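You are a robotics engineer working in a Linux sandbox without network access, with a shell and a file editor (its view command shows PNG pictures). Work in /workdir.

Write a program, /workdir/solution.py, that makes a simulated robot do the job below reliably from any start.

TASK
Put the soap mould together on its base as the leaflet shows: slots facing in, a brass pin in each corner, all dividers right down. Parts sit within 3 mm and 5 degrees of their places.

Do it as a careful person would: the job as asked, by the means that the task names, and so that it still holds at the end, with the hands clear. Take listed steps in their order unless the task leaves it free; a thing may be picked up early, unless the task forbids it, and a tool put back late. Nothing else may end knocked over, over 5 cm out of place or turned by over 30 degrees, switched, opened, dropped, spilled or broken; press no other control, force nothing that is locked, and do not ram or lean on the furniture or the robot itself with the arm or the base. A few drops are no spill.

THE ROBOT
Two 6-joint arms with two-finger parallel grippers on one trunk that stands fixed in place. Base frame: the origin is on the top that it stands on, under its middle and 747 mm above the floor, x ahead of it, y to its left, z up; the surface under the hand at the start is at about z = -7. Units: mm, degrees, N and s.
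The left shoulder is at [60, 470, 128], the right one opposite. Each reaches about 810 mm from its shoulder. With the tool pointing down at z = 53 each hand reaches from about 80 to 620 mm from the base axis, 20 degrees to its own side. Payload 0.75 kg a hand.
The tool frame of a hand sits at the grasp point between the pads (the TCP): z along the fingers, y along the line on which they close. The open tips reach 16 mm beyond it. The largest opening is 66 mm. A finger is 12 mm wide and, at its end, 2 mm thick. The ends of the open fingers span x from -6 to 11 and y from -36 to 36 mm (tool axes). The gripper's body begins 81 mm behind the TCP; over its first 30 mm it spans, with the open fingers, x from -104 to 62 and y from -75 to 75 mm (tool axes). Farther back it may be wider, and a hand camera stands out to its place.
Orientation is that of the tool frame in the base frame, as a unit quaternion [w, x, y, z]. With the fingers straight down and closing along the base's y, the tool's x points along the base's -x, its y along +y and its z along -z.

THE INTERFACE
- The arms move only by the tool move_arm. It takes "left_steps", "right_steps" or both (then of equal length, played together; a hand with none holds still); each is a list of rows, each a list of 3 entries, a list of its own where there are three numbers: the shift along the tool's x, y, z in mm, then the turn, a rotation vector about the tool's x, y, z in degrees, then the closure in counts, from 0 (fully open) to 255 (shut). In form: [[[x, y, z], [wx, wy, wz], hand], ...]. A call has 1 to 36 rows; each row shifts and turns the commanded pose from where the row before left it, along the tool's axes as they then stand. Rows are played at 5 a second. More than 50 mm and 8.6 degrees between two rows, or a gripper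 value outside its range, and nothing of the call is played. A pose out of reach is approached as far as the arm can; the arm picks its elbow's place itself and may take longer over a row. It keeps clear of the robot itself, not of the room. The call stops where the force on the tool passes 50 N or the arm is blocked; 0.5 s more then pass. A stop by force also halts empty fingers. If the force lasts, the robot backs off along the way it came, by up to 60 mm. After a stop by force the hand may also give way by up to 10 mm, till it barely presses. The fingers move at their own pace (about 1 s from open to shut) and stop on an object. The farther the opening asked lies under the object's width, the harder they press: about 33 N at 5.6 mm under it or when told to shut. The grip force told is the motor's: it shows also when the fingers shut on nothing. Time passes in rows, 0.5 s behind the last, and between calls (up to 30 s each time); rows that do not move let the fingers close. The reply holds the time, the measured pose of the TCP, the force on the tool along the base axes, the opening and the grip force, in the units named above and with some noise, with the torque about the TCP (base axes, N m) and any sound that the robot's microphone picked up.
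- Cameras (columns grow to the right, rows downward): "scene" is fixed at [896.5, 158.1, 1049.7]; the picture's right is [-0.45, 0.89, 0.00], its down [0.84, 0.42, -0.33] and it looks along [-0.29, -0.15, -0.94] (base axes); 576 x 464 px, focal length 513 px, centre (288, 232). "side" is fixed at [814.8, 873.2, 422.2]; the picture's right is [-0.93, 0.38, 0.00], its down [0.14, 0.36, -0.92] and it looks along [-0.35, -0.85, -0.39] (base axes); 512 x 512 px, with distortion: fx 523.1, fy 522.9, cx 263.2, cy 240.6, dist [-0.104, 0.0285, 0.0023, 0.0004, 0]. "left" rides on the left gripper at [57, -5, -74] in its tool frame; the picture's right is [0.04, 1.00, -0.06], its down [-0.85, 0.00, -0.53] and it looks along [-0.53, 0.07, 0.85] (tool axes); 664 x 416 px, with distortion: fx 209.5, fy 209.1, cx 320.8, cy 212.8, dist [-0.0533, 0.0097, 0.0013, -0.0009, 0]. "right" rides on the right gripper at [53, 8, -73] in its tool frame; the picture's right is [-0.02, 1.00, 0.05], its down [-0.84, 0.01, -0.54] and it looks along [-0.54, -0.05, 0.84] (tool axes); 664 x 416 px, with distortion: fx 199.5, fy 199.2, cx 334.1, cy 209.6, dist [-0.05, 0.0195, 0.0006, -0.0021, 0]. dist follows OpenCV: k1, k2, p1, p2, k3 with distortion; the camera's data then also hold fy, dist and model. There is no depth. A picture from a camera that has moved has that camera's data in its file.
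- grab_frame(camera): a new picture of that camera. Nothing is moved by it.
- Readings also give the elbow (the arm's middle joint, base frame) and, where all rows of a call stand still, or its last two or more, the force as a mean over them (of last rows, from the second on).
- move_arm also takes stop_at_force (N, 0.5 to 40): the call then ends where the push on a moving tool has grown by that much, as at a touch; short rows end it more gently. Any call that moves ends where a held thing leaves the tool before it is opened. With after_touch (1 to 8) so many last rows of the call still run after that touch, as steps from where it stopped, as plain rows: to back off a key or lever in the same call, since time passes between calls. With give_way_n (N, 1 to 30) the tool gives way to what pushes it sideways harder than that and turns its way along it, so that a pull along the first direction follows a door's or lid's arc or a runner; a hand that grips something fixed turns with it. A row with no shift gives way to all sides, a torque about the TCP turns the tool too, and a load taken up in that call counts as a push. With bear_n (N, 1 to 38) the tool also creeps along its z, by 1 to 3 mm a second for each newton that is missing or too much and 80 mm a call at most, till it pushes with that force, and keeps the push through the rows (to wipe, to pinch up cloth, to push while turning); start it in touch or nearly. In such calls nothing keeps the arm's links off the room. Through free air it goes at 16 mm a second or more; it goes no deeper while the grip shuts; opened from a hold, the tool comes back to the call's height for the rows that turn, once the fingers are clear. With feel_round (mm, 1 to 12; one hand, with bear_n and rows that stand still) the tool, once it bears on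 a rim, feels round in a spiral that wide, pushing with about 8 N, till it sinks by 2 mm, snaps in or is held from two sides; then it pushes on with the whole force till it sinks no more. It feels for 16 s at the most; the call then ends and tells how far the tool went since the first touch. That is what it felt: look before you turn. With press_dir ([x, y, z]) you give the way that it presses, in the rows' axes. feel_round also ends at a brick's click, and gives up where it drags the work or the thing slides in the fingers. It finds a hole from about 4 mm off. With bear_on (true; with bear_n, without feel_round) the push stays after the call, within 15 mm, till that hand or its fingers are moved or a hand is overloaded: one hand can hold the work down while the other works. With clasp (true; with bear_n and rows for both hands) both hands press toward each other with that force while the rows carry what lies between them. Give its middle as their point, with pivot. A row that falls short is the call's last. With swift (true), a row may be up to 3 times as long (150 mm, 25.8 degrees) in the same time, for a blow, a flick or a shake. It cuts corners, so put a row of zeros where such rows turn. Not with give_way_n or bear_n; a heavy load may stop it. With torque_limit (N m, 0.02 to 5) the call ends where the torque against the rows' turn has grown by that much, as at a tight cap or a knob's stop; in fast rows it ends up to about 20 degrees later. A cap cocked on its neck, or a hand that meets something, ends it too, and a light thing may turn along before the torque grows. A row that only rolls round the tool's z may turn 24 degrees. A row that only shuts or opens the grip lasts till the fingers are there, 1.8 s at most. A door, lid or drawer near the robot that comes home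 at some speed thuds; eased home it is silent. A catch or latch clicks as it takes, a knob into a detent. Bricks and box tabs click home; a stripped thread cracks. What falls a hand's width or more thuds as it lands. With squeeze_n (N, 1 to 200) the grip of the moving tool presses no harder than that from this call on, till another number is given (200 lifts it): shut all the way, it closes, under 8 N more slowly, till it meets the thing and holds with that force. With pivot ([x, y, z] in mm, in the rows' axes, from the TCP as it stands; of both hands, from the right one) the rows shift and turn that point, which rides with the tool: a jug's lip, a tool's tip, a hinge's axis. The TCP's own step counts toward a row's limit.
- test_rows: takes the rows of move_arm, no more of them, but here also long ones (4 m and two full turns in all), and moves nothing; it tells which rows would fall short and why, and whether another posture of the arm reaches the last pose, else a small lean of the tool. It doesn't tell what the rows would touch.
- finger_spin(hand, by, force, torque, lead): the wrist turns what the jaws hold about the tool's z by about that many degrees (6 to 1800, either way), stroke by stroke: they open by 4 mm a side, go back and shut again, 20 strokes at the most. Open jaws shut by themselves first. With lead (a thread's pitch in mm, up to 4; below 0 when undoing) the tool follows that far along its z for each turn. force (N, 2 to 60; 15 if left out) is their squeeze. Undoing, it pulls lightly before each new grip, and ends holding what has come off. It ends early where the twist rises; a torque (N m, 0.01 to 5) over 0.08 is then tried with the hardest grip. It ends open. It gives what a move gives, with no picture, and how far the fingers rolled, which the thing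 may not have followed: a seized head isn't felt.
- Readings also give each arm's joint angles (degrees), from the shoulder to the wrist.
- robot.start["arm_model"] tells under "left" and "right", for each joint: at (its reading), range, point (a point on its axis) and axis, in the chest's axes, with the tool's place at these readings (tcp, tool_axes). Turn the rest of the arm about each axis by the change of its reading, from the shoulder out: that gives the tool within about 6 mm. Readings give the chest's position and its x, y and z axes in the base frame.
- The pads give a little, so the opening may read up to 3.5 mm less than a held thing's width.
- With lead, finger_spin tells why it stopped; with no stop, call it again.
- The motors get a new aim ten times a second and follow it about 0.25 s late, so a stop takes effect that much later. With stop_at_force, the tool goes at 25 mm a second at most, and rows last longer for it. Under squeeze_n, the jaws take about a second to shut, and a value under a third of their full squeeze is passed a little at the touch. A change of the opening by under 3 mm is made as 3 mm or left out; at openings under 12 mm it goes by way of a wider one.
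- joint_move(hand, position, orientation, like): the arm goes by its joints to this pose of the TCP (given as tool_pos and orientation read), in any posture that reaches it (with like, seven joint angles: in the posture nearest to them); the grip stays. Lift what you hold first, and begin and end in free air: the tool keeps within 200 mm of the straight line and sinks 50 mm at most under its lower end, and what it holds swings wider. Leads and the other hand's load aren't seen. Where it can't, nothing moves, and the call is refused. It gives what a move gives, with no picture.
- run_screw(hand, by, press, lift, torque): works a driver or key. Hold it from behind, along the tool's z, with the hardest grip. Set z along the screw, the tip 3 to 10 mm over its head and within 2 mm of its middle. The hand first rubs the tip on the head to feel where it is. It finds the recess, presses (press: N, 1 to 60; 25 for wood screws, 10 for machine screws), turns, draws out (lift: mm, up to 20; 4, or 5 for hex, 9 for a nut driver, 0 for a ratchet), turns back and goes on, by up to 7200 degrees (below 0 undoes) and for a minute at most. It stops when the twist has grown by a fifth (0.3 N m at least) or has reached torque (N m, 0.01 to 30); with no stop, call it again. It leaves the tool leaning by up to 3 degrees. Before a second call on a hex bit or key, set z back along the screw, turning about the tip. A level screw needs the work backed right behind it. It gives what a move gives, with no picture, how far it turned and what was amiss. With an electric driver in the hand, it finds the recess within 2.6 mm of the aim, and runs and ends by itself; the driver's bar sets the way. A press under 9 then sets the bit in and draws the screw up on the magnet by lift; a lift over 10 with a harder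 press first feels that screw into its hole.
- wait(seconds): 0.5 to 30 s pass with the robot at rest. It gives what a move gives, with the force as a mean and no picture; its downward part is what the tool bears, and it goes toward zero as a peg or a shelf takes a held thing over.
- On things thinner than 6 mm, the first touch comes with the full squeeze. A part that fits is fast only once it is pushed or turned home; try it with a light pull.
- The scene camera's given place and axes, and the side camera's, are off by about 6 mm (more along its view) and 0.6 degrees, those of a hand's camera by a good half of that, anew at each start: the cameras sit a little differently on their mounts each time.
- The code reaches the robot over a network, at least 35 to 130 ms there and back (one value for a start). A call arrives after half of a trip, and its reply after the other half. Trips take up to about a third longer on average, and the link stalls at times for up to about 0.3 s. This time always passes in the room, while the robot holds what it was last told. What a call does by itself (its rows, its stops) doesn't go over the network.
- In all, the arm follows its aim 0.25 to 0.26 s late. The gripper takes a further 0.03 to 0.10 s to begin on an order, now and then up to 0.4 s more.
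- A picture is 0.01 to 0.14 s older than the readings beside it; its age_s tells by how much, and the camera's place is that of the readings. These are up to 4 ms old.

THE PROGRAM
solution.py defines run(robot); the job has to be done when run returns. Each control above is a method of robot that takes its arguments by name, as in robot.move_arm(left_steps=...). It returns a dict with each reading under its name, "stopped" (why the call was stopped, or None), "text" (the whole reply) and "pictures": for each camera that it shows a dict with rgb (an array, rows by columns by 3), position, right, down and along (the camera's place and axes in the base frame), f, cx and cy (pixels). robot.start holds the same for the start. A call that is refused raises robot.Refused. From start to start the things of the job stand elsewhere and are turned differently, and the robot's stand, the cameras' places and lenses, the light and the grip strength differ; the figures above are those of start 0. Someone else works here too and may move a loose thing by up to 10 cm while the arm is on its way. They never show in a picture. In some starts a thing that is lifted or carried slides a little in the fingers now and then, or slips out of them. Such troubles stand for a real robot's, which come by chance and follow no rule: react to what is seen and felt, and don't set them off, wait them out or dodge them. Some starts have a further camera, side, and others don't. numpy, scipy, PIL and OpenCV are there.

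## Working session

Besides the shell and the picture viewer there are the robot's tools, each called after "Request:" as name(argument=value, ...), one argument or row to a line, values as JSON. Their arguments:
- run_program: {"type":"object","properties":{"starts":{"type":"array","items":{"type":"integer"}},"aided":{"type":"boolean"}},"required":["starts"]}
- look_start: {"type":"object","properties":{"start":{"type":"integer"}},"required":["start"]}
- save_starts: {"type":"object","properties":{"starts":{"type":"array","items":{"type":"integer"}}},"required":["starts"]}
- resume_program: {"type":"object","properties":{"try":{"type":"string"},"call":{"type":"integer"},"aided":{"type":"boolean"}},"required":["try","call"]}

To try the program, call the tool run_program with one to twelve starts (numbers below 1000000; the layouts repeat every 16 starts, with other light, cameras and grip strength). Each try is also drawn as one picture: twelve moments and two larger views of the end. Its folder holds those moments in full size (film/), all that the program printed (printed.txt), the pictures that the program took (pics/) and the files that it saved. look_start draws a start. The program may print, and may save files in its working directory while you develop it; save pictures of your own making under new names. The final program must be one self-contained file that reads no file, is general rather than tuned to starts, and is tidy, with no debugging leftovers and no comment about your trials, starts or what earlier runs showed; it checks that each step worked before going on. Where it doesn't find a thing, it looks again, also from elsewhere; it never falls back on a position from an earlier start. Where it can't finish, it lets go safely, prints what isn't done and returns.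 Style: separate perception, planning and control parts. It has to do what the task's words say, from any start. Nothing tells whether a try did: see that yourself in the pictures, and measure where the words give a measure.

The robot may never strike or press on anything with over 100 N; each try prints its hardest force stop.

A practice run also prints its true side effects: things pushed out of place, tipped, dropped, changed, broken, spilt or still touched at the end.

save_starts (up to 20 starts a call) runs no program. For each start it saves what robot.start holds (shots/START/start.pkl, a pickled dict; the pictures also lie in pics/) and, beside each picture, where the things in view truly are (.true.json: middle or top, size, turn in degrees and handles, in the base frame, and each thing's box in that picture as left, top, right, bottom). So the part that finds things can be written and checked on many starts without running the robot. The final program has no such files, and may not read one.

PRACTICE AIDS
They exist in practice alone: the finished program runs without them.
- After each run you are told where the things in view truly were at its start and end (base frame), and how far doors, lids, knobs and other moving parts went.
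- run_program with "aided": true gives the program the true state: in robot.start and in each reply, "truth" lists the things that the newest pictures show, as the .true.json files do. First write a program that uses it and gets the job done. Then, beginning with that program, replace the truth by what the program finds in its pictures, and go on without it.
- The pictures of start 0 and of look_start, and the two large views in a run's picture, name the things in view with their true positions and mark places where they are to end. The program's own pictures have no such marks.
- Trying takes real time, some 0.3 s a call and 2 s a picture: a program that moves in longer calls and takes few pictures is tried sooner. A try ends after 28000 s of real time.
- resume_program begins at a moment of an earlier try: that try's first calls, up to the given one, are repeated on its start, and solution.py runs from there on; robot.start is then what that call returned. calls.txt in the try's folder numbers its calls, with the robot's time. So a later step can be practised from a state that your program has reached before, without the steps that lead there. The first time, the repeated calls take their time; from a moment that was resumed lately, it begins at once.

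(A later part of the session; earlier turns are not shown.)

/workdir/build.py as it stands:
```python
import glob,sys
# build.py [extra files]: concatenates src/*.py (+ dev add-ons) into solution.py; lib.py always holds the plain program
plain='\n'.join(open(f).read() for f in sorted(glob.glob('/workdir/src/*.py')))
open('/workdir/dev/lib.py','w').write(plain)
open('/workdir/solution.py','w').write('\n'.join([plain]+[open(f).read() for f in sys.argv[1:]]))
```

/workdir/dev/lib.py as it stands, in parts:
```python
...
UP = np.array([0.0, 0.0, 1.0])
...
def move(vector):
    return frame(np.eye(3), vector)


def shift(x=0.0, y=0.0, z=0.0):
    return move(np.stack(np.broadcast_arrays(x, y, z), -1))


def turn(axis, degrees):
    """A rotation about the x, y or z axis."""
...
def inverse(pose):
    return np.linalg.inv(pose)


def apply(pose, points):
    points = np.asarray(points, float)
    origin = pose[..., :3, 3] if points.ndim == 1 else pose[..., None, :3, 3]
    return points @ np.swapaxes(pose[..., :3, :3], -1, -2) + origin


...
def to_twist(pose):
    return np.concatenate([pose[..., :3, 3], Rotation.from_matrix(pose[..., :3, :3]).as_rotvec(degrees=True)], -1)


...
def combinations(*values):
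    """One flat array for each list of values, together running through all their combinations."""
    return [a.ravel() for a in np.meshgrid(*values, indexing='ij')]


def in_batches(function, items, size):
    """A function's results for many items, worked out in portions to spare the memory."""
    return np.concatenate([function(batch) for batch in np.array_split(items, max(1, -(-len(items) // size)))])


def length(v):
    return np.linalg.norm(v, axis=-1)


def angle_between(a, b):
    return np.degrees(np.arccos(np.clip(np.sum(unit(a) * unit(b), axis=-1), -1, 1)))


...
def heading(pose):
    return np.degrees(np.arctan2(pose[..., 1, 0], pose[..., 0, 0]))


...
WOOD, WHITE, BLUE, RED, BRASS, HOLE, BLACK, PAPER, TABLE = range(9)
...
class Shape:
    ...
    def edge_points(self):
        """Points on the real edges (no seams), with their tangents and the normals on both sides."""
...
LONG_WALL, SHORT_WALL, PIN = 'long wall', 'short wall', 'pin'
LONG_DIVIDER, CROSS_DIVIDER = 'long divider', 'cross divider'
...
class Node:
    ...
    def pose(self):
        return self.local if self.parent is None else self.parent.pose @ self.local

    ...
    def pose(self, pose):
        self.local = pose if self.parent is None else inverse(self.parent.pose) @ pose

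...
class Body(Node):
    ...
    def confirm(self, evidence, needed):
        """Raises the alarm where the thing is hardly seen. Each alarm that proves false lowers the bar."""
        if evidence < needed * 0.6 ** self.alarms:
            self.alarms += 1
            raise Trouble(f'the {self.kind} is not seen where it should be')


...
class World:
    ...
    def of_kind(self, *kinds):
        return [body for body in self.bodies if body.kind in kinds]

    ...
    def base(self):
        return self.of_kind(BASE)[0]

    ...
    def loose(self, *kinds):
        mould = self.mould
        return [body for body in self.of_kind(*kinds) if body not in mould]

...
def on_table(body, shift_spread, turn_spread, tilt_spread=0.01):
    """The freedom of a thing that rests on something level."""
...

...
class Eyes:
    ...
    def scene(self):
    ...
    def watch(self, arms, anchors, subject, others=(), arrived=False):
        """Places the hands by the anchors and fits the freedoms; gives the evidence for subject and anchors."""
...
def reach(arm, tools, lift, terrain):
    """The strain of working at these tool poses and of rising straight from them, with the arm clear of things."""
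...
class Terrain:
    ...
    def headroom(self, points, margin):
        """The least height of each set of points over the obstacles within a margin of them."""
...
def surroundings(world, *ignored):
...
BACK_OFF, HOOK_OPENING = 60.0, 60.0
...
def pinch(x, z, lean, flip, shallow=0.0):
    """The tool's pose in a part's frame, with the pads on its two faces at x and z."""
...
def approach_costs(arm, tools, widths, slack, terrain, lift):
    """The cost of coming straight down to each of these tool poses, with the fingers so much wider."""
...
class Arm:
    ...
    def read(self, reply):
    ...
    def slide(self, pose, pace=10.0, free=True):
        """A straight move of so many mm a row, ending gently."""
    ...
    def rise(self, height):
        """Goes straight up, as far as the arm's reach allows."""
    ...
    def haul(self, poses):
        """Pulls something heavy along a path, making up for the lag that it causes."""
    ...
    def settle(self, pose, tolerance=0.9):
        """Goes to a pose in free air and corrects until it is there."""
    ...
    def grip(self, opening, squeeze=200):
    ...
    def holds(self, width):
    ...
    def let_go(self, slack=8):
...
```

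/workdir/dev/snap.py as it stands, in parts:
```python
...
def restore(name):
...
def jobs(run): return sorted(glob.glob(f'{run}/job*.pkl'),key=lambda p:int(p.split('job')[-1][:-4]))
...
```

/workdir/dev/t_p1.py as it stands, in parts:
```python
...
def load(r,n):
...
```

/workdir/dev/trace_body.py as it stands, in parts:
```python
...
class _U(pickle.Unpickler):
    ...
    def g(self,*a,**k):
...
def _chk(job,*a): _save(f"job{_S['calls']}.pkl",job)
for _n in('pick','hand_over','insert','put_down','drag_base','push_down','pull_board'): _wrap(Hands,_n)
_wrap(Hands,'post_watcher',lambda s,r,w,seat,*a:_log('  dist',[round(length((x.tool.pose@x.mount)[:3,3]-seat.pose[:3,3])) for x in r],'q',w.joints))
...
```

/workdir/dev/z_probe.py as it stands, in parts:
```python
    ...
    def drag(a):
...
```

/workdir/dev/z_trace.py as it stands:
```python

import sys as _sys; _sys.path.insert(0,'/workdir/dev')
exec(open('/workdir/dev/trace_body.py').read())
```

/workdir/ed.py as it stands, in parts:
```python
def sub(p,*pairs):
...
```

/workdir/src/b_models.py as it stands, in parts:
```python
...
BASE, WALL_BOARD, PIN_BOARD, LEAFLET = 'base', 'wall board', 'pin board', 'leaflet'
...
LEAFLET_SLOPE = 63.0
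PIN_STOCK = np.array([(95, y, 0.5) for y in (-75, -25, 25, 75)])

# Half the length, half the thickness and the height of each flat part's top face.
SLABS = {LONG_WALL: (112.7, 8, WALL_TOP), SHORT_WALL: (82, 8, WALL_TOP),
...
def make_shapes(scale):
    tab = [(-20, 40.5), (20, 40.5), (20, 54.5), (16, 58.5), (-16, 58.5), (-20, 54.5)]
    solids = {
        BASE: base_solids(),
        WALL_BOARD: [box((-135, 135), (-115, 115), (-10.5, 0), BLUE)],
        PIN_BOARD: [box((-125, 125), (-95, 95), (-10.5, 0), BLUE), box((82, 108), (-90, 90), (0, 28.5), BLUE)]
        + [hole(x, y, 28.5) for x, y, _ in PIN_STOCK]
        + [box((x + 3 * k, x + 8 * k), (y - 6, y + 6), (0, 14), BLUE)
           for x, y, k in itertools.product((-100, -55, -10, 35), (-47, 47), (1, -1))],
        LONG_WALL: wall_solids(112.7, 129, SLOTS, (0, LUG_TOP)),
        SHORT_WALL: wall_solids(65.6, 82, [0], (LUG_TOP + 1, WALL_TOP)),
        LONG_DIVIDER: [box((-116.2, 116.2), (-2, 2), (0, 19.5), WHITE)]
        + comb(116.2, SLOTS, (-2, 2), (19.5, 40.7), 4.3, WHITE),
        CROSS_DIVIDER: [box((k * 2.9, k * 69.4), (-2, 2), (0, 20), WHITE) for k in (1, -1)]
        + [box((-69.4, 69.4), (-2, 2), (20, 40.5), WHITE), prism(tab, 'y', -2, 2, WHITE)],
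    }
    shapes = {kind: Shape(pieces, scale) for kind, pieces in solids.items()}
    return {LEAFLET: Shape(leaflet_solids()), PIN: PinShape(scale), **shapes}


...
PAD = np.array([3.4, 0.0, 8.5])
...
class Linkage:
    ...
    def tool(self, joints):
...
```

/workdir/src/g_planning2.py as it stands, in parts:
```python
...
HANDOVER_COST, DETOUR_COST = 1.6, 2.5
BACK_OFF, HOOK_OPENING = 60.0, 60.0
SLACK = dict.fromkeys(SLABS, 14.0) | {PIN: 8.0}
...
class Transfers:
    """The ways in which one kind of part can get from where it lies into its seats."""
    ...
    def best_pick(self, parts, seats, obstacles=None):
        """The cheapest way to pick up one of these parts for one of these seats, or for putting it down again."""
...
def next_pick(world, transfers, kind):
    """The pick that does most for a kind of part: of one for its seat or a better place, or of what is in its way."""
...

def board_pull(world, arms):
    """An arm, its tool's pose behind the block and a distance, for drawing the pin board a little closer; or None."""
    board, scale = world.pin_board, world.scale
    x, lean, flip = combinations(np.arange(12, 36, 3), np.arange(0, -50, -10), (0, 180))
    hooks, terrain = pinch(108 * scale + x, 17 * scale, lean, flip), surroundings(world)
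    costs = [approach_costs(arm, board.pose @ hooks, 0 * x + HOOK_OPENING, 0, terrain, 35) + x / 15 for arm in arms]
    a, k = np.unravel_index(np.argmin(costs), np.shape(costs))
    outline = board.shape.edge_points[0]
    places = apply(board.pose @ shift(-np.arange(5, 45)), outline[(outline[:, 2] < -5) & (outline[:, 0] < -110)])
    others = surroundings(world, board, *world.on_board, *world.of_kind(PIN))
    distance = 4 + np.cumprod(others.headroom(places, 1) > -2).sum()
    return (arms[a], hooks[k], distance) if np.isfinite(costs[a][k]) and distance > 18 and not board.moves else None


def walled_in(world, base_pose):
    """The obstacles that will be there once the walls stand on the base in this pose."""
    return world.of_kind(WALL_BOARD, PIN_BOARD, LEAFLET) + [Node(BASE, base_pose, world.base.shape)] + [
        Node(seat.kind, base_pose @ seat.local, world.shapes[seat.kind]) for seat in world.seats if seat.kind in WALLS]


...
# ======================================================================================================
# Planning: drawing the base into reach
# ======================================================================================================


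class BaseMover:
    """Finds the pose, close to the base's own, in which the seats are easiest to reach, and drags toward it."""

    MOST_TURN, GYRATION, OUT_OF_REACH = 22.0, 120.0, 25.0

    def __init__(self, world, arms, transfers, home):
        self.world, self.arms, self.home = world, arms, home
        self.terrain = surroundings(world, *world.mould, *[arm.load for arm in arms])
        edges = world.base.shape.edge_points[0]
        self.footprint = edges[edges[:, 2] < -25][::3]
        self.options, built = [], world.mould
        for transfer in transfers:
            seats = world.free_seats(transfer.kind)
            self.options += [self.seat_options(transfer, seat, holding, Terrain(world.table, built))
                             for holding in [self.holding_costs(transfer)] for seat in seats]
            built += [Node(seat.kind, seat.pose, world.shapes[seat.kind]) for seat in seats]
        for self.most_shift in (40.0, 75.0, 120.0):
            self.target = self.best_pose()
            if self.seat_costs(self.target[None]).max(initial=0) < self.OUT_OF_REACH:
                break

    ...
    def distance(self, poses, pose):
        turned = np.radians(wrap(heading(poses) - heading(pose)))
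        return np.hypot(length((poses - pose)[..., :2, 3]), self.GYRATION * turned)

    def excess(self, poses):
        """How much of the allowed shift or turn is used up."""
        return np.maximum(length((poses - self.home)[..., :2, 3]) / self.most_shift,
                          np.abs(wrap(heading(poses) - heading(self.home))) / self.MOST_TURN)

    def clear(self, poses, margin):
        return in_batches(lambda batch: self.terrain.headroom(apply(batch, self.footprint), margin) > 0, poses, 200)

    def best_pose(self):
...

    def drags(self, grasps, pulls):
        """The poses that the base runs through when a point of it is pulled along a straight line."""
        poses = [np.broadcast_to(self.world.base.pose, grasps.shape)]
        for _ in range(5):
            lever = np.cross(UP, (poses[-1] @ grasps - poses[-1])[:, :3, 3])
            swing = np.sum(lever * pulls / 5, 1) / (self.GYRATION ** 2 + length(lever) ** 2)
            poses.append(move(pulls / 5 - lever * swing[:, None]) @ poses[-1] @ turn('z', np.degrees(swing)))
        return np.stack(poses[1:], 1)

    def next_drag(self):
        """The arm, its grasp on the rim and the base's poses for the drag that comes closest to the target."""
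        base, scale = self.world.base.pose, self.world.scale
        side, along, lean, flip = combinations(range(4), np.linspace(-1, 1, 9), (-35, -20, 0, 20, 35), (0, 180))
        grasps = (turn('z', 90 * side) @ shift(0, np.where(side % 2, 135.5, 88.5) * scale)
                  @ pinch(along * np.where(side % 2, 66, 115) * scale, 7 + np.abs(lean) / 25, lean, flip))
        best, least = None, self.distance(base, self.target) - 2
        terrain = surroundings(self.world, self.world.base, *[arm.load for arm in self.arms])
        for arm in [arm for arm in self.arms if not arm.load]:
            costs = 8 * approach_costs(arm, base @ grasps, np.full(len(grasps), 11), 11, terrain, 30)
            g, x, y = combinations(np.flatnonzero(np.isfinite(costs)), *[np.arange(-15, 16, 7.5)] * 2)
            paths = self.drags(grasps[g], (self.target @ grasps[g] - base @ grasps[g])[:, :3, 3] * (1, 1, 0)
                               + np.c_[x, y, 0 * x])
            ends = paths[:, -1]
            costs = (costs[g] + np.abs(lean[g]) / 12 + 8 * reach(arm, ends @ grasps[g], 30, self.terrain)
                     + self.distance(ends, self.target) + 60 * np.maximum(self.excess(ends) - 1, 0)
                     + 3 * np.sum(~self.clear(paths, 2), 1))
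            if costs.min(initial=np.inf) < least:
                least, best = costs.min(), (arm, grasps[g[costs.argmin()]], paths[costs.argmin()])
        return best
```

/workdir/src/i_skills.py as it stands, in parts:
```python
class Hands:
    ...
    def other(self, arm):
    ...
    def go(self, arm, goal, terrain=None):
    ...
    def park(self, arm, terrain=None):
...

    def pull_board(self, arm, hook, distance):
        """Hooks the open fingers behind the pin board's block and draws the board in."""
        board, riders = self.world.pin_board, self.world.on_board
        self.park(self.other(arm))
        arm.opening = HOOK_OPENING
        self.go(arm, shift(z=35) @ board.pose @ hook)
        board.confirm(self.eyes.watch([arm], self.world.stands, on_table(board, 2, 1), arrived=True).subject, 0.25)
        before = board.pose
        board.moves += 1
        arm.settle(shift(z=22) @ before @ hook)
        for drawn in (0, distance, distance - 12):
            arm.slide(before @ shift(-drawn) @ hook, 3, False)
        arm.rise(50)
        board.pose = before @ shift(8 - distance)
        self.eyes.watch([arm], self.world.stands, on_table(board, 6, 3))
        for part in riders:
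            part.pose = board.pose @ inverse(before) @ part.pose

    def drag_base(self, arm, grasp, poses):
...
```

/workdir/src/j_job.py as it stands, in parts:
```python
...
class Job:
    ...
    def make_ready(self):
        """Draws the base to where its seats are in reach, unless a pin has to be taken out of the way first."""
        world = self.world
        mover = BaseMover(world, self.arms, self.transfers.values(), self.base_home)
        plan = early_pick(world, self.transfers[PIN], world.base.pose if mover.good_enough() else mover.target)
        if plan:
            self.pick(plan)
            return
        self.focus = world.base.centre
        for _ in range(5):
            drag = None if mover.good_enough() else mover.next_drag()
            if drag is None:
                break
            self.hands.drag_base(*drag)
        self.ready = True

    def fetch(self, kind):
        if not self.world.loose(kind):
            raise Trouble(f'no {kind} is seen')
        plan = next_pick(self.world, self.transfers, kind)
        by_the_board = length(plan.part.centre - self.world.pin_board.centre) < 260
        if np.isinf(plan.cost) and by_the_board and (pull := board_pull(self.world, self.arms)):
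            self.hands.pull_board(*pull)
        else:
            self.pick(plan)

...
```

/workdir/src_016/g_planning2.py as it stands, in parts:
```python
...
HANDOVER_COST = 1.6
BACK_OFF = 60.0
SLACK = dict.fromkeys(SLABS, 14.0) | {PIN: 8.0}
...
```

```bash
cd /workdir && export OMP_NUM_THREADS=1 OPENBLAS_NUM_THREADS=1 && python build.py dev/z_trace.py && cd dev && cat > t_p7.py <<'E'
from snap import *
def why(job):
    world,arms=job.world,job.arms
    board, scale = world.pin_board, world.scale
    x, lean, flip = combinations(np.arange(12, 36, 3), np.arange(0, -50, -10), (0, 180))
    hooks, terrain = pinch(108 * scale + x, 17 * scale, lean, flip), surroundings(world)
    costs = [approach_costs(arm, board.pose @ hooks, 0 * x + HOOK_OPENING, 0, terrain, 35) + x / 15 for arm in arms]
    rs=[reach(arm,board.pose@hooks,35,terrain) for arm in arms]
    outline = board.shape.edge_points[0]
    places = apply(board.pose @ shift(-np.arange(5, 45)), outline[(outline[:, 2] < -5) & (outline[:, 0] < -110)])
    others = surroundings(world, board, *world.on_board, *world.of_kind(PIN))
    distance = 4 + np.cumprod(others.headroom(places, 1) > -2).sum()
    print('   board',board.centre,round(heading(board.pose)),'hook',np.min(costs,1),'reach',np.min(rs,1),'dist',distance)
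for run in sorted(glob.glob('/workdir/runs/02[356]_start*'),key=lambda r:int(r.split('start')[1])%16):
    js=jobs(run); job=restore(js[len(js)*3//5]); print(run[-11:],int(run[-2:])%16,len(job.world.mould),end=''); why(job)
E
python t_p7.py; ls ../runs/026_start34/pics | grep scene | tail -3
```

```text
026_start32 0 8   board [450.9 295.0  15.9] 4 hook [1.0 inf] reach [0.0 inf] dist 44
023_start16 0 8   board [450.7 295.3  17.1] 4 hook [1.0 inf] reach [0.0 inf] dist 44
023_start17 1 6   board [473.5 304.1  18.5] 3 hook [inf inf] reach [0.0 inf] dist 44
025_start33 1 8   board [473.0 303.9  18.0] 3 hook [1.0 inf] reach [0.0 inf] dist 44
026_start34 2 7   board [537.1 221.0  20.2] -18 hook [inf inf] reach [0.0 inf] dist 44
023_start18 2 10   board [532.4 220.3  20.6] -15 hook [1.4 inf] reach [0.0 inf] dist 44
025_start35 3 9   board [422.3 322.9  10.3] 10 hook [1.0 inf] reach [0.0 inf] dist 44
023_start20 4 9   board [489.4 257.8  12.4] -2 hook [1.0 inf] reach [0.0 inf] dist 44
023_start21 5 8   board [484.7 316.1  17.4] -7 hook [1.0 inf] reach [0.0 inf] dist 44
026_start37 5 8   board [484.7 316.5  17.8] -7 hook [1.0 inf] reach [0.0 inf] dist 44
023_start22 6 7   board [531.1 236.6  12.3] -11 hook [2.4 inf] reach [0.0 inf] dist 44
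026_start38 6 1   board [531.5 237.2  12.3] -11 hook [inf inf] reach [0.0 inf] dist 44
025_start39 7 8   board [426.5 339.1  17.8] 11 hook [1.0 inf] reach [0.0 inf] dist 44
025_start40 8 8   board [406.1 429.1  16.9] 9 hook [1.0 inf] reach [0.0 inf] dist 44
023_start25 9 8   board [514.7 290.4  13.1] -15 hook [inf inf] reach [0.0 inf] dist 44
026_start41 9 7   board [512.8 289.5  14.8] -15 hook [1.1 inf] reach [0.0 inf] dist 44
026_start42 10 2   board [522.4 111.0  16.4] 1 hook [inf inf] reach [0.0 inf] dist 44
023_start26 10 9   board [523.4 110.3  16.3] 1 hook [inf inf] reach [0.0 inf] dist 44
025_start43 11 4   board [538.7 211.2  20.8] -6 hook [inf inf] reach [0.0 inf] dist 44
026_start59 11 6   board [537.5 210.8  22.4] -6 hook [inf inf] reach [0.0 inf] dist 44
025_start44 12 8   board [460.7 351.7  14.6] 0 hook [1.0 inf] reach [0.0 inf] dist 44
026_start45 13 6   board [536.3 224.6  17.5] -1 hook [inf inf] reach [0.0 inf] dist 44
025_start62 14 8   board [286.6 202.5  12.0] 36 hook [1.0 inf] reach [0.0 inf] dist 44
025_start47 15 9   board [422.9 378.2  11.2] 2 hook [1.0 inf] reach [0.0 inf] dist 44
531_scene.png
544_scene.json
544_scene.png
```

```bash
cd /workdir && python mont.py v/a.png 2 1.5 runs/026_start34/pics/544_scene.png $(ls runs/026_start45/pics/*scene.png | sort -t/ -k4 -n | tail -1) 2>&1 | tail -2; ls v/a.png
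```

```text
v/a.png
```

View /workdir/v/a.png

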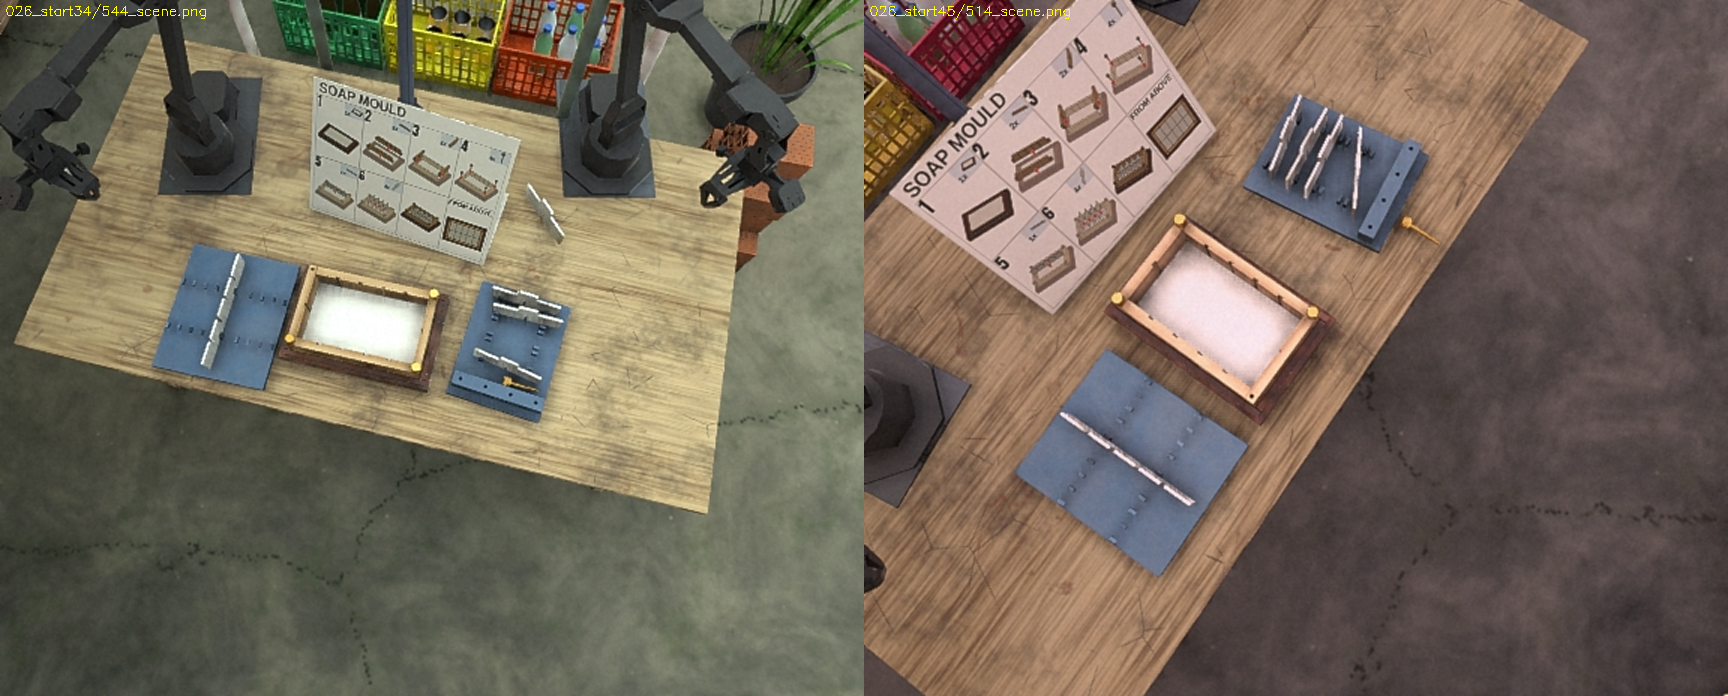

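```bash
cd /workdir && grep -h 'known:' runs/023_start18/log.txt | cut -c1-120 | head -3; grep -h 'known:' runs/026_start34/log.txt | cut -c1-120 | head -3; ls runs/023_start18 | grep -v -E '^(o|s|job|views|before)[0-9]'; python - <<'E'
import json,glob
for s in (2,18):
    for f in glob.glob(f'shots/{s}/pics/*scene.true.json'):
        t=json.load(open(f)); t=t if isinstance(t,list) else t.get('things',t)
        for x in t:
            if 'board' in x['name'] or 'rack' in x['name']: print(s,x)
E
cat src/a_geometry.py | sed -n 1,120p
```

```text
  47   127   known: bb(490,-87,21;0) wb(458,-389,5;0) pb(532,220,21;0) ll(200,-9,131;0) lw(447,-439,36;0) lw(436,-489,36
  58   189   known: bb(490,-87,21;0) wb(458,-389,5;0) pb(532,220,21;0) lw(447,-439,36;0) lw(436,-489,36;0) sw(469,-339,3
 614  1185   known: bb(477,-80,21;0) wb(458,-389,5;0) pb(532,220,21;0) lw(553,-104,58;0) lw(401,-56,58;0) sw(517,43,58;0
  47   130   known: bb(490,-86,20;0) wb(475,-311,5;0) pb(537,221,20;0) ll(204,1,130;0) sw(469,-339,36;0) sw(480,-289,36;
  61   202   known: bb(490,-86,20;0) wb(477,-313,5;0) pb(537,221,20;0) sw(469,-339,36;0) sw(480,-289,36;0) cd(527,224,44
  88   274   known: bb(490,-86,20;0) wb(478,-313,5;0) pb(537,221,20;0) sw(469,-339,36;0) sw(480,-289,36;0) cd(527,224,44
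calls.txt
film
film.png
joints.pkl
log.txt
pics
printed.txt
solution.py
2 {'name': 'mould wall board', 'centre': [463.0, -386.0, 13.0], 'size': [246.0, 289.0, 28.0], 'yaw': 78.0, 'tilt': 0, 'foot_top_z': [-1.0, 27.0], 'box': [84, 187, 213, 324]}
18 {'name': 'mould wall board', 'centre': [463.0, -386.0, 13.0], 'size': [246.0, 289.0, 28.0], 'yaw': 78.0, 'tilt': 0, 'foot_top_z': [-1.0, 27.0], 'box': [96, 185, 191, 280]}
"""Assembles the soap mould: long walls, short walls, corner pins, long divider, cross dividers.

The file has five parts: geometry and part models, perception, planning, control and the job itself.
Lengths are in mm and angles in degrees.
"""
import copy
import itertools
from collections import Counter, namedtuple
from contextlib import suppress
from dataclasses import dataclass, replace
from functools import cache, cached_property, partial

import cv2
import numpy as np
from scipy.optimize import least_squares
from scipy.spatial import ConvexHull
from scipy.spatial.transform import Rotation

# ======================================================================================================
# Geometry
# ======================================================================================================

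UP = np.array([0.0, 0.0, 1.0])


def unit(v):
    v = np.asarray(v, float)
    return v / (np.linalg.norm(v, axis=-1, keepdims=True) + 1e-12)


def frame(rotation, origin=(0, 0, 0)):
    """A pose as a 4 x 4 matrix. Like most helpers here, it also takes whole arrays of them."""
    pose = np.zeros(np.broadcast_shapes(np.shape(rotation)[:-2], np.shape(origin)[:-1]) + (4, 4))
    pose[..., :3, :3], pose[..., :3, 3], pose[..., 3, 3] = rotation, origin, 1
    return pose


def move(vector):
    return frame(np.eye(3), vector)


def shift(x=0.0, y=0.0, z=0.0):
    return move(np.stack(np.broadcast_arrays(x, y, z), -1))


def turn(axis, degrees):
    """A rotation about the x, y or z axis."""
    i, j = {'x': (1, 2), 'y': (2, 0), 'z': (0, 1)}[axis]
    c, s = np.cos(np.radians(degrees)), np.sin(np.radians(degrees))
    pose = np.tile(np.eye(4), c.shape + (1, 1))
    pose[..., i, i], pose[..., i, j], pose[..., j, i], pose[..., j, j] = c, -s, s, c
    return pose


def inverse(pose):
    return np.linalg.inv(pose)


def apply(pose, points):
    points = np.asarray(points, float)
    origin = pose[..., :3, 3] if points.ndim == 1 else pose[..., None, :3, 3]
    return points @ np.swapaxes(pose[..., :3, :3], -1, -2) + origin


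def from_twist(twist):
    twist = np.array(twist, float)
    return frame(Rotation.from_rotvec(twist[..., 3:], degrees=True).as_matrix(), twist[..., :3])


def to_twist(pose):
    return np.concatenate([pose[..., :3, 3], Rotation.from_matrix(pose[..., :3, :3]).as_rotvec(degrees=True)], -1)


def between(start, end, shares):
    """Poses on the straight way from one pose to another."""
    return start @ from_twist(np.multiply.outer(shares, to_twist(inverse(start) @ end)))


def combinations(*values):
    """One flat array for each list of values, together running through all their combinations."""
    return [a.ravel() for a in np.meshgrid(*values, indexing='ij')]


def in_batches(function, items, size):
    """A function's results for many items, worked out in portions to spare the memory."""
    return np.concatenate([function(batch) for batch in np.array_split(items, max(1, -(-len(items) // size)))])


def length(v):
    return np.linalg.norm(v, axis=-1)


def angle_between(a, b):
    return np.degrees(np.arccos(np.clip(np.sum(unit(a) * unit(b), axis=-1), -1, 1)))


def wrap(degrees, period=360.0):
    return (degrees + period / 2) % period - period / 2


def heading(pose):
    return np.degrees(np.arctan2(pose[..., 1, 0], pose[..., 0, 0]))


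def align(a, b):
    """The smallest rotation that takes direction a to direction b."""
    return from_twist(np.r_[0, 0, 0, unit(np.cross(a, b)) * angle_between(a, b)])


WOOD, WHITE, BLUE, RED, BRASS, HOLE, BLACK, PAPER, TABLE = range(9)


class Solid:
    """A convex body between two outlines with equally many corners."""

    def __init__(self, lower, upper, material):
        lower, upper = np.asarray(lower, float), np.asarray(upper, float)
        n = len(lower)
        self.material = material
        self.corners = np.vstack([lower, upper])
```

```bash
cd /workdir && export OMP_NUM_THREADS=1 OPENBLAS_NUM_THREADS=1 && cat ed.py && python - <<'E'
from ed import *
sub('src/b_models.py',"""PIN_STOCK = np.array([(95, y, 0.5) for y in (-75, -25, 25, 75)])
""","""PIN_STOCK = np.array([(95, y, 0.5) for y in (-75, -25, 25, 75)])
CLIPS = (-100, -55, -10, 35), (-47, 47)
""","itertools.product((-100, -55, -10, 35), (-47, 47), (1, -1))]","itertools.product(*CLIPS, (1, -1))]")
s=open('src/b_models.py').read()
s=s.replace("""(0, 14), BLUE)
           for x, y, k in itertools.product(*CLIPS, (1, -1))],""","""(0, 14), BLUE)
           for x, y, k in itertools.product(*CLIPS, (1, -1))],""")
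open('src/b_models.py','w').write(s)
s=open('src/g_planning2.py').read()
a=s.index('def board_pull'); b=s.index('def walled_in')
s=s[:a]+s[b:]
s=s.replace("BACK_OFF, HOOK_OPENING = 60.0, 60.0","BACK_OFF = 60.0")
a=s.index('    def drags(self'); b=s.index('    def next_drag')
s=s[:a]+s[b:]
s=s.replace('''# Planning: drawing the base into reach
# ======================================================================================================

''','''# Planning: drawing the base and the pin board into reach
# ======================================================================================================

MOST_SHIFT, MOST_TURN, GYRATION = 40.0, 22.0, 120.0
Drag = namedtuple('Drag', 'arm stand grasp width poses')


def dragged(pose, grasps, pulls):
    """The poses that a thing on the table runs through when a point of it is pulled along a straight line."""
    poses = [np.broadcast_to(pose, grasps.shape)]
    for _ in range(5):
        lever = np.cross(UP, (poses[-1] @ grasps - poses[-1])[:, :3, 3])
        swing = np.sum(lever * pulls / 5, 1) / (GYRATION ** 2 + length(lever) ** 2)
        poses.append(move(pulls / 5 - lever * swing[:, None]) @ poses[-1] @ turn('z', np.degrees(swing)))
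    return np.stack(poses[1:], 1)


def has_room(stand, poses, terrain, margin):
    """Whether the base or a board is clear of other things in each of these poses."""
    edges = stand.shape.edge_points[0]
    footprint = edges[edges[:, 2] < stand.shape.low[2] + 3][::3]
    return in_batches(lambda batch: terrain.headroom(apply(batch, footprint), margin) > 0, poses, 200)


def board_drag(world, arms):
    """The drag, by a pair of its clips, that brings the pin board's far end closest to an arm; or None."""
    board, scale = world.pin_board, world.scale
    arm = min(arms, key=lambda arm: length(arm.linkage.shoulder - board.centre))
    x, y, lean, flip, bearing, share = combinations(*CLIPS, (-20, 0, 20), (0, 180), range(120, 241, 15), (0.6, 0.8, 1))
    grasps, width = shift(x * scale, y * scale) @ turn('z', 90) @ pinch(0, 10, lean, flip), 16 * scale
    paths = dragged(board.pose, grasps, (board.pose @ turn('z', bearing))[:, :3, 0] * share[:, None] * MOST_SHIFT)
    ends, others = paths[:, -1], surroundings(world, board, *world.on_board, *world.of_kind(PIN))
    costs = (approach_costs(arm, board.pose @ grasps, np.full(len(x), width), 11, surroundings(world, board), 30)
             + reach(arm, ends @ grasps, 30, others) + np.where(has_room(board, ends, others, 3), 0, np.inf)
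             + length(apply(ends, PIN_STOCK.mean(0)) - arm.linkage.shoulder) / 8 + np.abs(lean) / 50)
    k = costs.argmin()
    return Drag(arm, board, grasps[k], width, paths[k]) if np.isfinite(costs[k]) and not board.moves else None

''')
s=s.replace("    MOST_TURN, GYRATION, OUT_OF_REACH = 22.0, 120.0, 25.0","    OUT_OF_REACH = 25.0").replace('self.MOST_TURN','MOST_TURN').replace('self.GYRATION','GYRATION')
s=s.replace("""        edges = world.base.shape.edge_points[0]
        self.footprint = edges[edges[:, 2] < -25][::3]
""","")
s=s.replace("""        return in_batches(lambda batch: self.terrain.headroom(apply(batch, self.footprint), margin) > 0, poses, 200)
""","""        return has_room(self.world.base, poses, self.terrain, margin)
""")
s=s.replace("for self.most_shift in (40.0, 75.0, 120.0):","for self.most_shift in (MOST_SHIFT, 75.0, 120.0):")
s=s.replace("""paths = self.drags(grasps[g], (self.target @ grasps[g] - base @ grasps[g])[:, :3, 3] * (1, 1, 0)
                               + np.c_[x, y, 0 * x])""","""paths = dragged(base, grasps[g], (self.target @ grasps[g] - base @ grasps[g])[:, :3, 3] * (1, 1, 0)
                            + np.c_[x, y, 0 * x])""")
s=s.replace("""                least, best = costs.min(), (arm, grasps[g[costs.argmin()]], paths[costs.argmin()])
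""","""                k = costs.argmin()
                least, best = costs[k], Drag(arm, self.world.base, grasps[g[k]], 10 * scale, paths[k])
""")
s=s.replace('''"""The arm, its grasp on the rim and the base's poses for the drag that comes closest to the target."""''','''"""The drag, by the base's rim, that comes closest to the target; or None."""''')
open('src/g_planning2.py','w').write(s)
s=open('src/i_skills.py').read()
a=s.index('    def pull_board')
s=s[:a]+'''    def drag(self, arm, stand, grasp, width, poses):
        """Pinches the base or a board and draws it over the table, with all that rests on it."""
        steps = inverse(stand.pose) @ poses
        riders = self.world.on_board if stand.kind == PIN_BOARD else []

        def look(shift_spread, turn_spread):
            seen = self.eyes.watch([arm], self.world.stands, on_table(stand, shift_spread, turn_spread))
            for part, place in zip(riders, places):
                part.pose = stand.pose @ place
            stand.confirm(seen.subject, 0.27)

        places = [inverse(stand.pose) @ part.pose for part in riders]
        self.park(self.other(arm))
        arm.opening = width + 12
        self.go(arm, shift(z=30) @ stand.pose @ grasp)
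        look(3, 1)
        arm.settle(shift(z=11) @ stand.pose @ grasp)
        arm.slide(shift(z=-2) @ stand.pose @ grasp, 4, False)
        arm.grip(0)
        if arm.holds(width):
            held = inverse(stand.pose) @ arm.tool.pose
            stand.moves += 1
            arm.haul(stand.pose @ steps @ held)
            stand.pose = stand.pose @ steps[-1]
            stand.pose = move((arm.tool.pose - stand.pose @ held)[:3, 3] * (1, 1, 0)) @ stand.pose
        arm.let_go(10)
        arm.rise(70)
        look(7, 4)
'''
open('src/i_skills.py','w').write(s)
sub('src/j_job.py',"self.hands.drag_base(*drag)","self.hands.drag(*drag)","(pull := board_pull(self.world, self.arms))","(drag := board_drag(self.world, self.arms))","self.hands.pull_board(*pull)","self.hands.drag(*drag)")
sub('dev/trace_body.py',"'drag_base','push_down','pull_board'","'drag','push_down'")
E
python build.py dev/z_trace.py; cd dev; cat > t_p6.py <<'E'
from snap import *
for run in sorted(glob.glob('/workdir/runs/02[356]_start*'),key=lambda r:int(r.split('start')[1])%16):
    js=jobs(run); job=restore(js[len(js)*3//5]); r=board_drag(job.world,job.arms); b=job.world.pin_board
    print(run[-11:],int(run[-2:])%16,r and (r.arm.side,apply(r.grasp,PAD)/job.world.scale,round(angle_between(r.grasp[:3,2],-UP)),to_twist(inverse(b.pose)@r.poses[-1])[[0,1,5]]))
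E
python t_p6.py
```

```text
def sub(p,*pairs):
    s=open(p).read()
    for a,b in zip(pairs[::2],pairs[1::2]):
        assert s.count(a)==1,(p,a,s.count(a)); s=s.replace(a,b)
    open(p,'w').write(s)
def span(p,a,b,new):
    """replace from the start of a up to (not including) b; b=None: to the end"""
    s=open(p).read(); assert s.count(a)==1,(p,a,s.count(a)); i=s.index(a); j=len(s) if b is None else s.index(b,i+1)
    open(p,'w').write(s[:i]+new+s[j:])
026_start32 0 ('left', array([-55.0,  47.0,   9.3]), 0, array([-36.1,  13.7,   3.2]))
023_start16 0 ('left', array([-55.0,  47.0,   9.4]), 0, array([-36.1,  13.7,   3.2]))
023_start17 1 ('left', array([-55.0,  47.0,  10.4]), 0, array([-36.5,  13.2,   3.1]))
025_start33 1 ('left', array([-55.0,  47.0,  10.5]), 0, array([-36.5,  13.2,   3.1]))
026_start34 2 ('left', array([-10.0,  47.0,   9.4]), 0, array([-34.0,  11.6,   5.7]))
023_start18 2 ('left', array([-10.0,  47.0,   9.4]), 0, array([-34.0,  11.6,   5.7]))
025_start35 3 ('left', array([-55.0,  47.0,  10.6]), 0, array([-35.7,  13.7,   3.7]))
023_start20 4 ('left', array([35.0, 47.0,  9.6]), 0, array([-32.9,   6.2,   7.0]))
023_start21 5 ('left', array([35.0, 47.0, 10.3]), 0, array([-32.2,   6.3,   7.3]))
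026_start37 5 ('left', array([35.0, 47.0, 10.3]), 0, array([-32.2,   6.3,   7.3]))
023_start22 6 ('left', array([35.0, 47.0,  9.9]), 0, array([-33.1,   6.4,   6.9]))
026_start38 6 ('left', array([35.0, 47.0,  9.9]), 0, array([-33.2,   6.4,   6.9]))
025_start39 7 ('left', array([35.0, 47.0, 10.1]), 0, array([-27.7,  15.7,   7.7]))
025_start40 8 ('left', array([35.0, 47.0, 10.6]), 0, array([-32.5,   6.5,   7.2]))
023_start25 9 ('left', array([-10.0,  47.0,  10.4]), 0, array([-35.8,   1.2,   5.8]))
026_start41 9 ('left', array([-10.0,  47.0,  10.4]), 0, array([-35.8,   1.1,   5.8]))
026_start42 10 ('left', array([-55.0,  47.0,  10.6]), 0, array([-33.2,  21.6,   1.7]))
023_start26 10 ('left', array([35.0, 47.0, 10.6]), 20, array([-28.9,  16.1,   7.2]))
025_start43 11 ('left', array([-55.0,  47.0,  10.6]), 0, array([-36.5,  13.2,   3.0]))
026_start59 11 ('left', array([-55.0,  47.0,  10.6]), 0, array([-36.5,  13.2,   3.0]))
025_start44 12 ('left', array([-55.0,  47.0,   9.6]), 0, array([-36.1,  13.6,   3.2]))
026_start45 13 ('left', array([-100.0,   47.0,    9.7]), 0, array([-37.0,  13.6,   1.8]))
025_start62 14 ('left', array([-10.0,  47.0,  10.5]), 0, array([-18.8,  34.9,   1.7]))
025_start47 15 ('left', array([-100.0,   47.0,    9.7]), 0, array([-37.6,  12.8,   1.3]))
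```

```bash
cd /workdir && export OMP_NUM_THREADS=1 OPENBLAS_NUM_THREADS=1 && python - <<'E'
from ed import *
sub('src/g_planning2.py',"/ 8 + np.abs(lean) / 50)","/ 8 + np.abs(lean) / 50 + x / 100)")
E
python build.py dev/z_trace.py; cd dev; cat > t_p7.py <<'E'
from snap import *
for r,n in(('026_start34',434),('026_start45',433),('026_start41',433)):
    job=restore(f'/workdir/runs/{r}/job{n}.pkl'); w=job.world; T={k:Transfers(k,w,job.arms) for k in (PIN,CROSS_DIVIDER,LONG_DIVIDER)}
    print(r,[(b.kind[0],b.centre) for b in w.loose(PIN,CROSS_DIVIDER)])
    for step in range(5):
        p=next_pick(w,T,PIN); print('  ',round(p.cost,1),p.part.kind,p.part.centre,'w',round(float(p.grasp.widths),1),[round(T[CROSS_DIVIDER].best_pick([c],[]).cost,1) for c in w.loose(CROSS_DIVIDER)])
        if np.isinf(p.cost):
            d=board_drag(w,job.arms)
            if not d: break
            b=w.pin_board; print('   drag',apply(d.grasp,PAD)/w.scale,to_twist(inverse(b.pose)@d.poses[-1])); M=d.poses[-1]@inverse(b.pose)
            for x in w.on_board+[b]: x.pose=M@x.pose
            b.moves+=1
        elif p.part.kind==PIN: break
        else: w.bodies.remove(p.part)
E
python t_p7.py
```

```text
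026_start34 [('c', array([526.8, 224.4,  44.1])), ('c', array([469.5, 255.7,  43.7])), ('c', array([435.8, 254.6,  43.8])), ('c', array([579.6, 209.8,  44.4])), ('p', array([615.7, 237.2,  20.9]))]
   inf pin [615.7 237.2  20.9] w 19.5 [np.float64(0.0), np.float64(0.0), np.float64(0.0), np.float64(inf)]
   drag [-10.0  47.0   9.4] [-34.0  11.6   0.0   0.0   0.0   5.7]
   0.0 cross divider [551.9 235.8  44.4] w 4.3 [np.float64(0.0), np.float64(0.0), np.float64(0.0), np.float64(0.0)]
   2.5 pin [585.0 266.6  20.9] w 6.0 [np.float64(0.0), np.float64(0.0), np.float64(0.0)]
026_start45 [('c', array([439.7, 228.4,  40.5])), ('c', array([572.3, 223.8,  40.6])), ('c', array([479.8, 225.6,  40.7])), ('c', array([511.3, 225.3,  40.7])), ('p', array([710.5, 188.8,   2.5]))]
   inf pin [710.5 188.8   2.5] w 18.7 [np.float64(0.0), np.float64(0.0), np.float64(0.0), np.float64(0.0)]
   drag [-100.0   47.0    9.7] [-37.0  13.6   0.0   0.0   0.0   1.8]
   2.7 pin [710.5 188.8   2.5] w 18.7 [np.float64(0.0), np.float64(0.0), np.float64(0.0), np.float64(0.0)]
026_start41 [('c', array([411.5, 335.9,  35.8])), ('c', array([447.1, 324.3,  36.1])), ('c', array([503.6, 291.7,  35.9])), ('c', array([545.8, 280.4,  35.8])), ('p', array([586.6, 284.6,  13.8]))]
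   2.4 pin [586.6 284.6  13.8] w 13.1 [np.float64(0.0), np.float64(0.0), np.float64(0.0), np.float64(0.0)]
```

```bash
cd /workdir && grep -v ' \. aim' runs/026_start42/log.txt | cut -c1-190 | sed -n 1,90p
```

```text
   0     0 SURVEY
  50   136  FIND_MISSING 
  50   136  o001 missing ['long wall']
  50   136   known: bb(501,-176,16;0) wb(406,-381,3;0) pb(522,111,16;0) ll(207,-60,129;0) sw(400,-405,30;0) sw(412,-361,30;0) cd(471,110,37;0) cd(428,109,37;1) cd(513,111,36;0) ld(388,-449,2
  52   170 TAKE_STOCK
  54   172  FOLLOW_STANDS 
  54   172    moved ev 0.47 0.58 0.64
  64   203  FIND_MISSING 
  64   203  o002 missing []
  64   203   known: bb(501,-176,16;0) wb(406,-381,3;0) pb(522,111,16;0) sw(400,-405,30;0) sw(412,-361,30;0) cd(471,110,37;0) cd(428,109,37;0) cd(513,111,36;0) ld(388,-449,28;0) cd(554,108,37
  64   203 MAKE_READY
  64   203  BEST_POSE
  64   203    home [501.2 -176.0 27.4]/69/0 target [501.2 -176.0 27.4]/69/0 [16.7 16.7]
  64   203   base [501.2 -176.0 27.4]/69/0
  64   203 FETCH long wall
  64   203  PICK cost 0.0
  64   203   PICK right long wall@[385.1 -481.4 54.0] g(pad[0.0 0.0 29.4] z[0.0 0.0 -1.0] x[-1.0 0.0 -0.0] w15.2)
  67   225    o003 ev 0.16 0.65 d [-1.6 -9.0 0.0 0.6 -0.2 0.4] r 1
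  67   225    TROUBLE the long wall is not seen where it should be
  69   230 TAKE_STOCK
  72   234  FOLLOW_STANDS 
  72   234    moved ev 0.46 0.66 0.63
  78   254  FIND_MISSING 
  78   254  o004 missing []
  78   254   known: bb(501,-176,16;0) wb(406,-381,3;0) pb(522,111,16;0) sw(400,-405,30;0) sw(412,-361,30;0) cd(471,110,37;0) cd(428,109,37;0) cd(513,111,36;0) ld(388,-449,28;0) cd(554,108,37
  78   254 FETCH long wall
  78   254  PICK cost 0.0
  78   254   PICK right long wall@[375.2 -492.6 30.0] g(pad[0.0 0.0 29.4] z[0.0 0.0 -1.0] x[-1.0 0.0 -0.0] w15.2)
  80   271    o005 ev 0.69 0.62 d [0.6 0.2 -0.2 -0.2 0.6 0.0] r 1
  82   273    o006 ev 0.68 0.55 d [-0.2 0.2 -0.1 -0.0 0.2 -0.1] r 2
  84   276    TAKE long wall@[375.6 -492.2 29.7] g(pad[0.0 0.0 29.4] z[0.0 0.0 -1.0] x[-1.0 0.0 -0.0] w15.2)
  85   278      width 14.20 inhand [0.2 0.0 -1.1 0.0 0.2 0.0]
  87   280    o007 ev 0.40 0.56 d [-0.6 -0.1 0.9 0.4 -0.4 -0.1] r 2
  87   280 DELIVER right
  87   280  INSERT right seat(long wall 0,74)
  88   288   POST_WATCHER right seat(long wall 0,74)
  89   293     dist [138, 252] q [40.4 29.0 75.6 -0.1 75.0 151.0]
  91   293   o008 ev 0.78 0.75 d [-0.0 0.1 0.0 -0.3 0.1 0.0] r 1 1 rel [-0.1 -1.5 19.7 0.2 0.1 -0.0]
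  91   293   ENTER [0.0 0.0] 1
  94   295    o009 ev 0.76 0.75 d [-0.1 -0.1 0.1 0.2 -0.1 -0.0] r 1 1 rel [0.2 -1.0 11.6 0.1 0.2 -0.1]
  98   299    o010 ev 0.84 0.72 d [0.0 0.0 -0.1 0.1 0.1 -0.0] r 1 1 rel [0.2 -0.1 -0.1 0.2 -0.0 0.0]
  98   299   WORK_DOWN
  99   300   PRESS_HOME
 100   304    press -4.00 moved [0.0 0.0 0.0]
 102   304    o011 ev 0.84 0.71 d [-0.0 -0.0 -0.0 -0.2 0.0 0.0] r 1 1 rel [0.2 -0.2 -0.2 -0.0 -0.1 0.0]
 106   308   o012 ev 0.79 0.74 d [0.0 0.2 0.0 -0.1 0.0 -0.1] r 1 1 rel [0.3 -0.1 -0.2 -0.2 -0.0 -0.0]
 107   314 FETCH long wall
 107   314  PICK cost 0.4
 107   314   PICK right long wall@[338.8 -539.2 26.1] g(pad[0.0 0.0 29.4] z[0.2 0.0 -1.0] x[1.0 -0.0 0.2] w15.2)
 109   321    o013 ev 0.16 0.35 d [1.6 5.5 -0.0 -0.7 0.1 -0.0] r 1
 109   321    TROUBLE the long wall is not seen where it should be
 111   325 TAKE_STOCK
 114   330  FOLLOW_STANDS 
 114   330    moved wall board@[389.2 -448.1 2.9] ev 0.46 0.79 0.63
 120   355  FIND_MISSING 
 120   355  o014 missing []
 120   355   known: bb(501,-176,16;0) wb(389,-448,3;0) pb(522,111,16;0) sw(400,-405,30;1) sw(412,-361,30;1) cd(471,110,37;0) cd(428,109,37;0) cd(513,111,36;0) ld(388,-449,28;0) cd(554,108,37
 120   355 FETCH long wall
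 120   355  PICK cost 0.0
 120   355   PICK right long wall@[340.6 -529.6 30.4] g(pad[0.0 0.0 29.4] z[0.2 0.0 -1.0] x[1.0 -0.0 0.2] w15.2)
 122   363    o015 ev 0.51 0.88 d [0.3 0.2 -0.1 0.0 0.0 -0.1] r 2
 126   367    o016 ev 0.49 0.83 d [-0.1 0.1 -0.0 -0.0 -0.0 0.0] r 2
 128   370    TAKE long wall@[340.8 -529.3 30.3] g(pad[0.0 0.0 29.4] z[0.2 0.0 -1.0] x[1.0 -0.0 0.2] w15.2)
 129   372      width 14.50 inhand [-0.1 -0.0 -1.6 0.0 -0.2 -0.0]
 131   374    o017 ev 0.24 0.33 d [-0.7 -0.2 0.7 -0.1 0.0 -0.3] r 2
 131   374 DELIVER right
 131   374  INSERT right seat(long wall 0,-74)
 133   383   POST_WATCHER right seat(long wall 0,-74)
 135   391     dist [142, 251] q [25.1 42.5 52.3 7.3 77.7 135.1]
 137   391   o018 ev 0.28 0.69 d [4.0 0.1 -0.0 -0.6 0.1 -0.0] r 1 1 rel [4.0 -1.9 22.9 -0.6 -0.1 -0.1]
 137   391   ENTER [0.0 0.0] 1
 143   399    o019 ev 0.26 0.64 d [2.5 0.0 0.7 -0.1 0.2 0.0] r 1 1 rel [3.5 -2.9 10.7 -0.4 -0.4 -0.1]
 146   402    o020 ev 0.27 0.65 d [0.7 0.1 0.1 -0.3 -0.0 -0.0] r 1 1 rel [1.3 -1.3 10.4 -0.1 0.2 -0.1]
 150   406    o021 ev 0.26 0.65 d [1.2 -0.0 0.3 0.1 -0.0 0.0] r 1 1 rel [1.2 -1.3 11.2 -0.1 -0.1 -0.1]
 155   411    o022 ev 0.26 0.65 d [0.0 -0.0 0.0 0.1 -0.0 0.0] r 1 1 rel [0.3 -1.9 11.1 -0.1 -0.0 0.0]
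 160   418    o023 ev 0.37 0.62 d [1.5 -0.1 0.2 0.4 -2.0 0.2] r 1 1 rel [0.8 -0.6 2.5 0.0 1.7 0.2]
 160   418   WORK_DOWN
 161   421   PRESS_HOME
 162   425    press -4.00 moved [-0.7 0.2 -2.1]
 164   425    o024 ev 0.41 0.60 d [-0.0 -0.1 -0.2 0.3 -2.0 0.1] r 1 1 rel [0.0 0.2 2.6 -0.0 1.6 0.2]
 164   425    SCRAPE
 165   429     press -2.00 moved [0.4 -0.6 0.1]
 167   429     o025 ev 0.39 0.62 d [0.6 -0.0 0.3 0.1 -0.2 0.0] r 1 1 rel [0.4 -0.5 2.6 0.0 1.7 0.2]
 168   432     press -2.00 moved [0.3 -0.1 -0.0]
 170   432     o026 ev 0.39 0.62 d [0.9 0.0 0.2 -0.1 -0.0 -0.0] r 1 1 rel [1.2 -0.6 2.6 0.1 1.7 0.3]
 171   436     press -2.00 moved [0.1 -0.0 0.0]
 173   436     o027 ev 0.37 0.63 d [0.2 -0.1 0.1 0.3 -0.1 0.1] r 1 1 rel [1.4 -0.5 2.5 0.4 1.7 0.3]
 174   442    press -9.00 moved [-0.2 0.2 -0.2]
 176   442    o028 ev 0.38 0.61 d [2.2 -0.0 0.4 -0.2 -0.1 -0.0] r 1 1 rel [3.9 -0.3 2.5 0.3 1.7 0.3]
 176   442    SCRAPE
```

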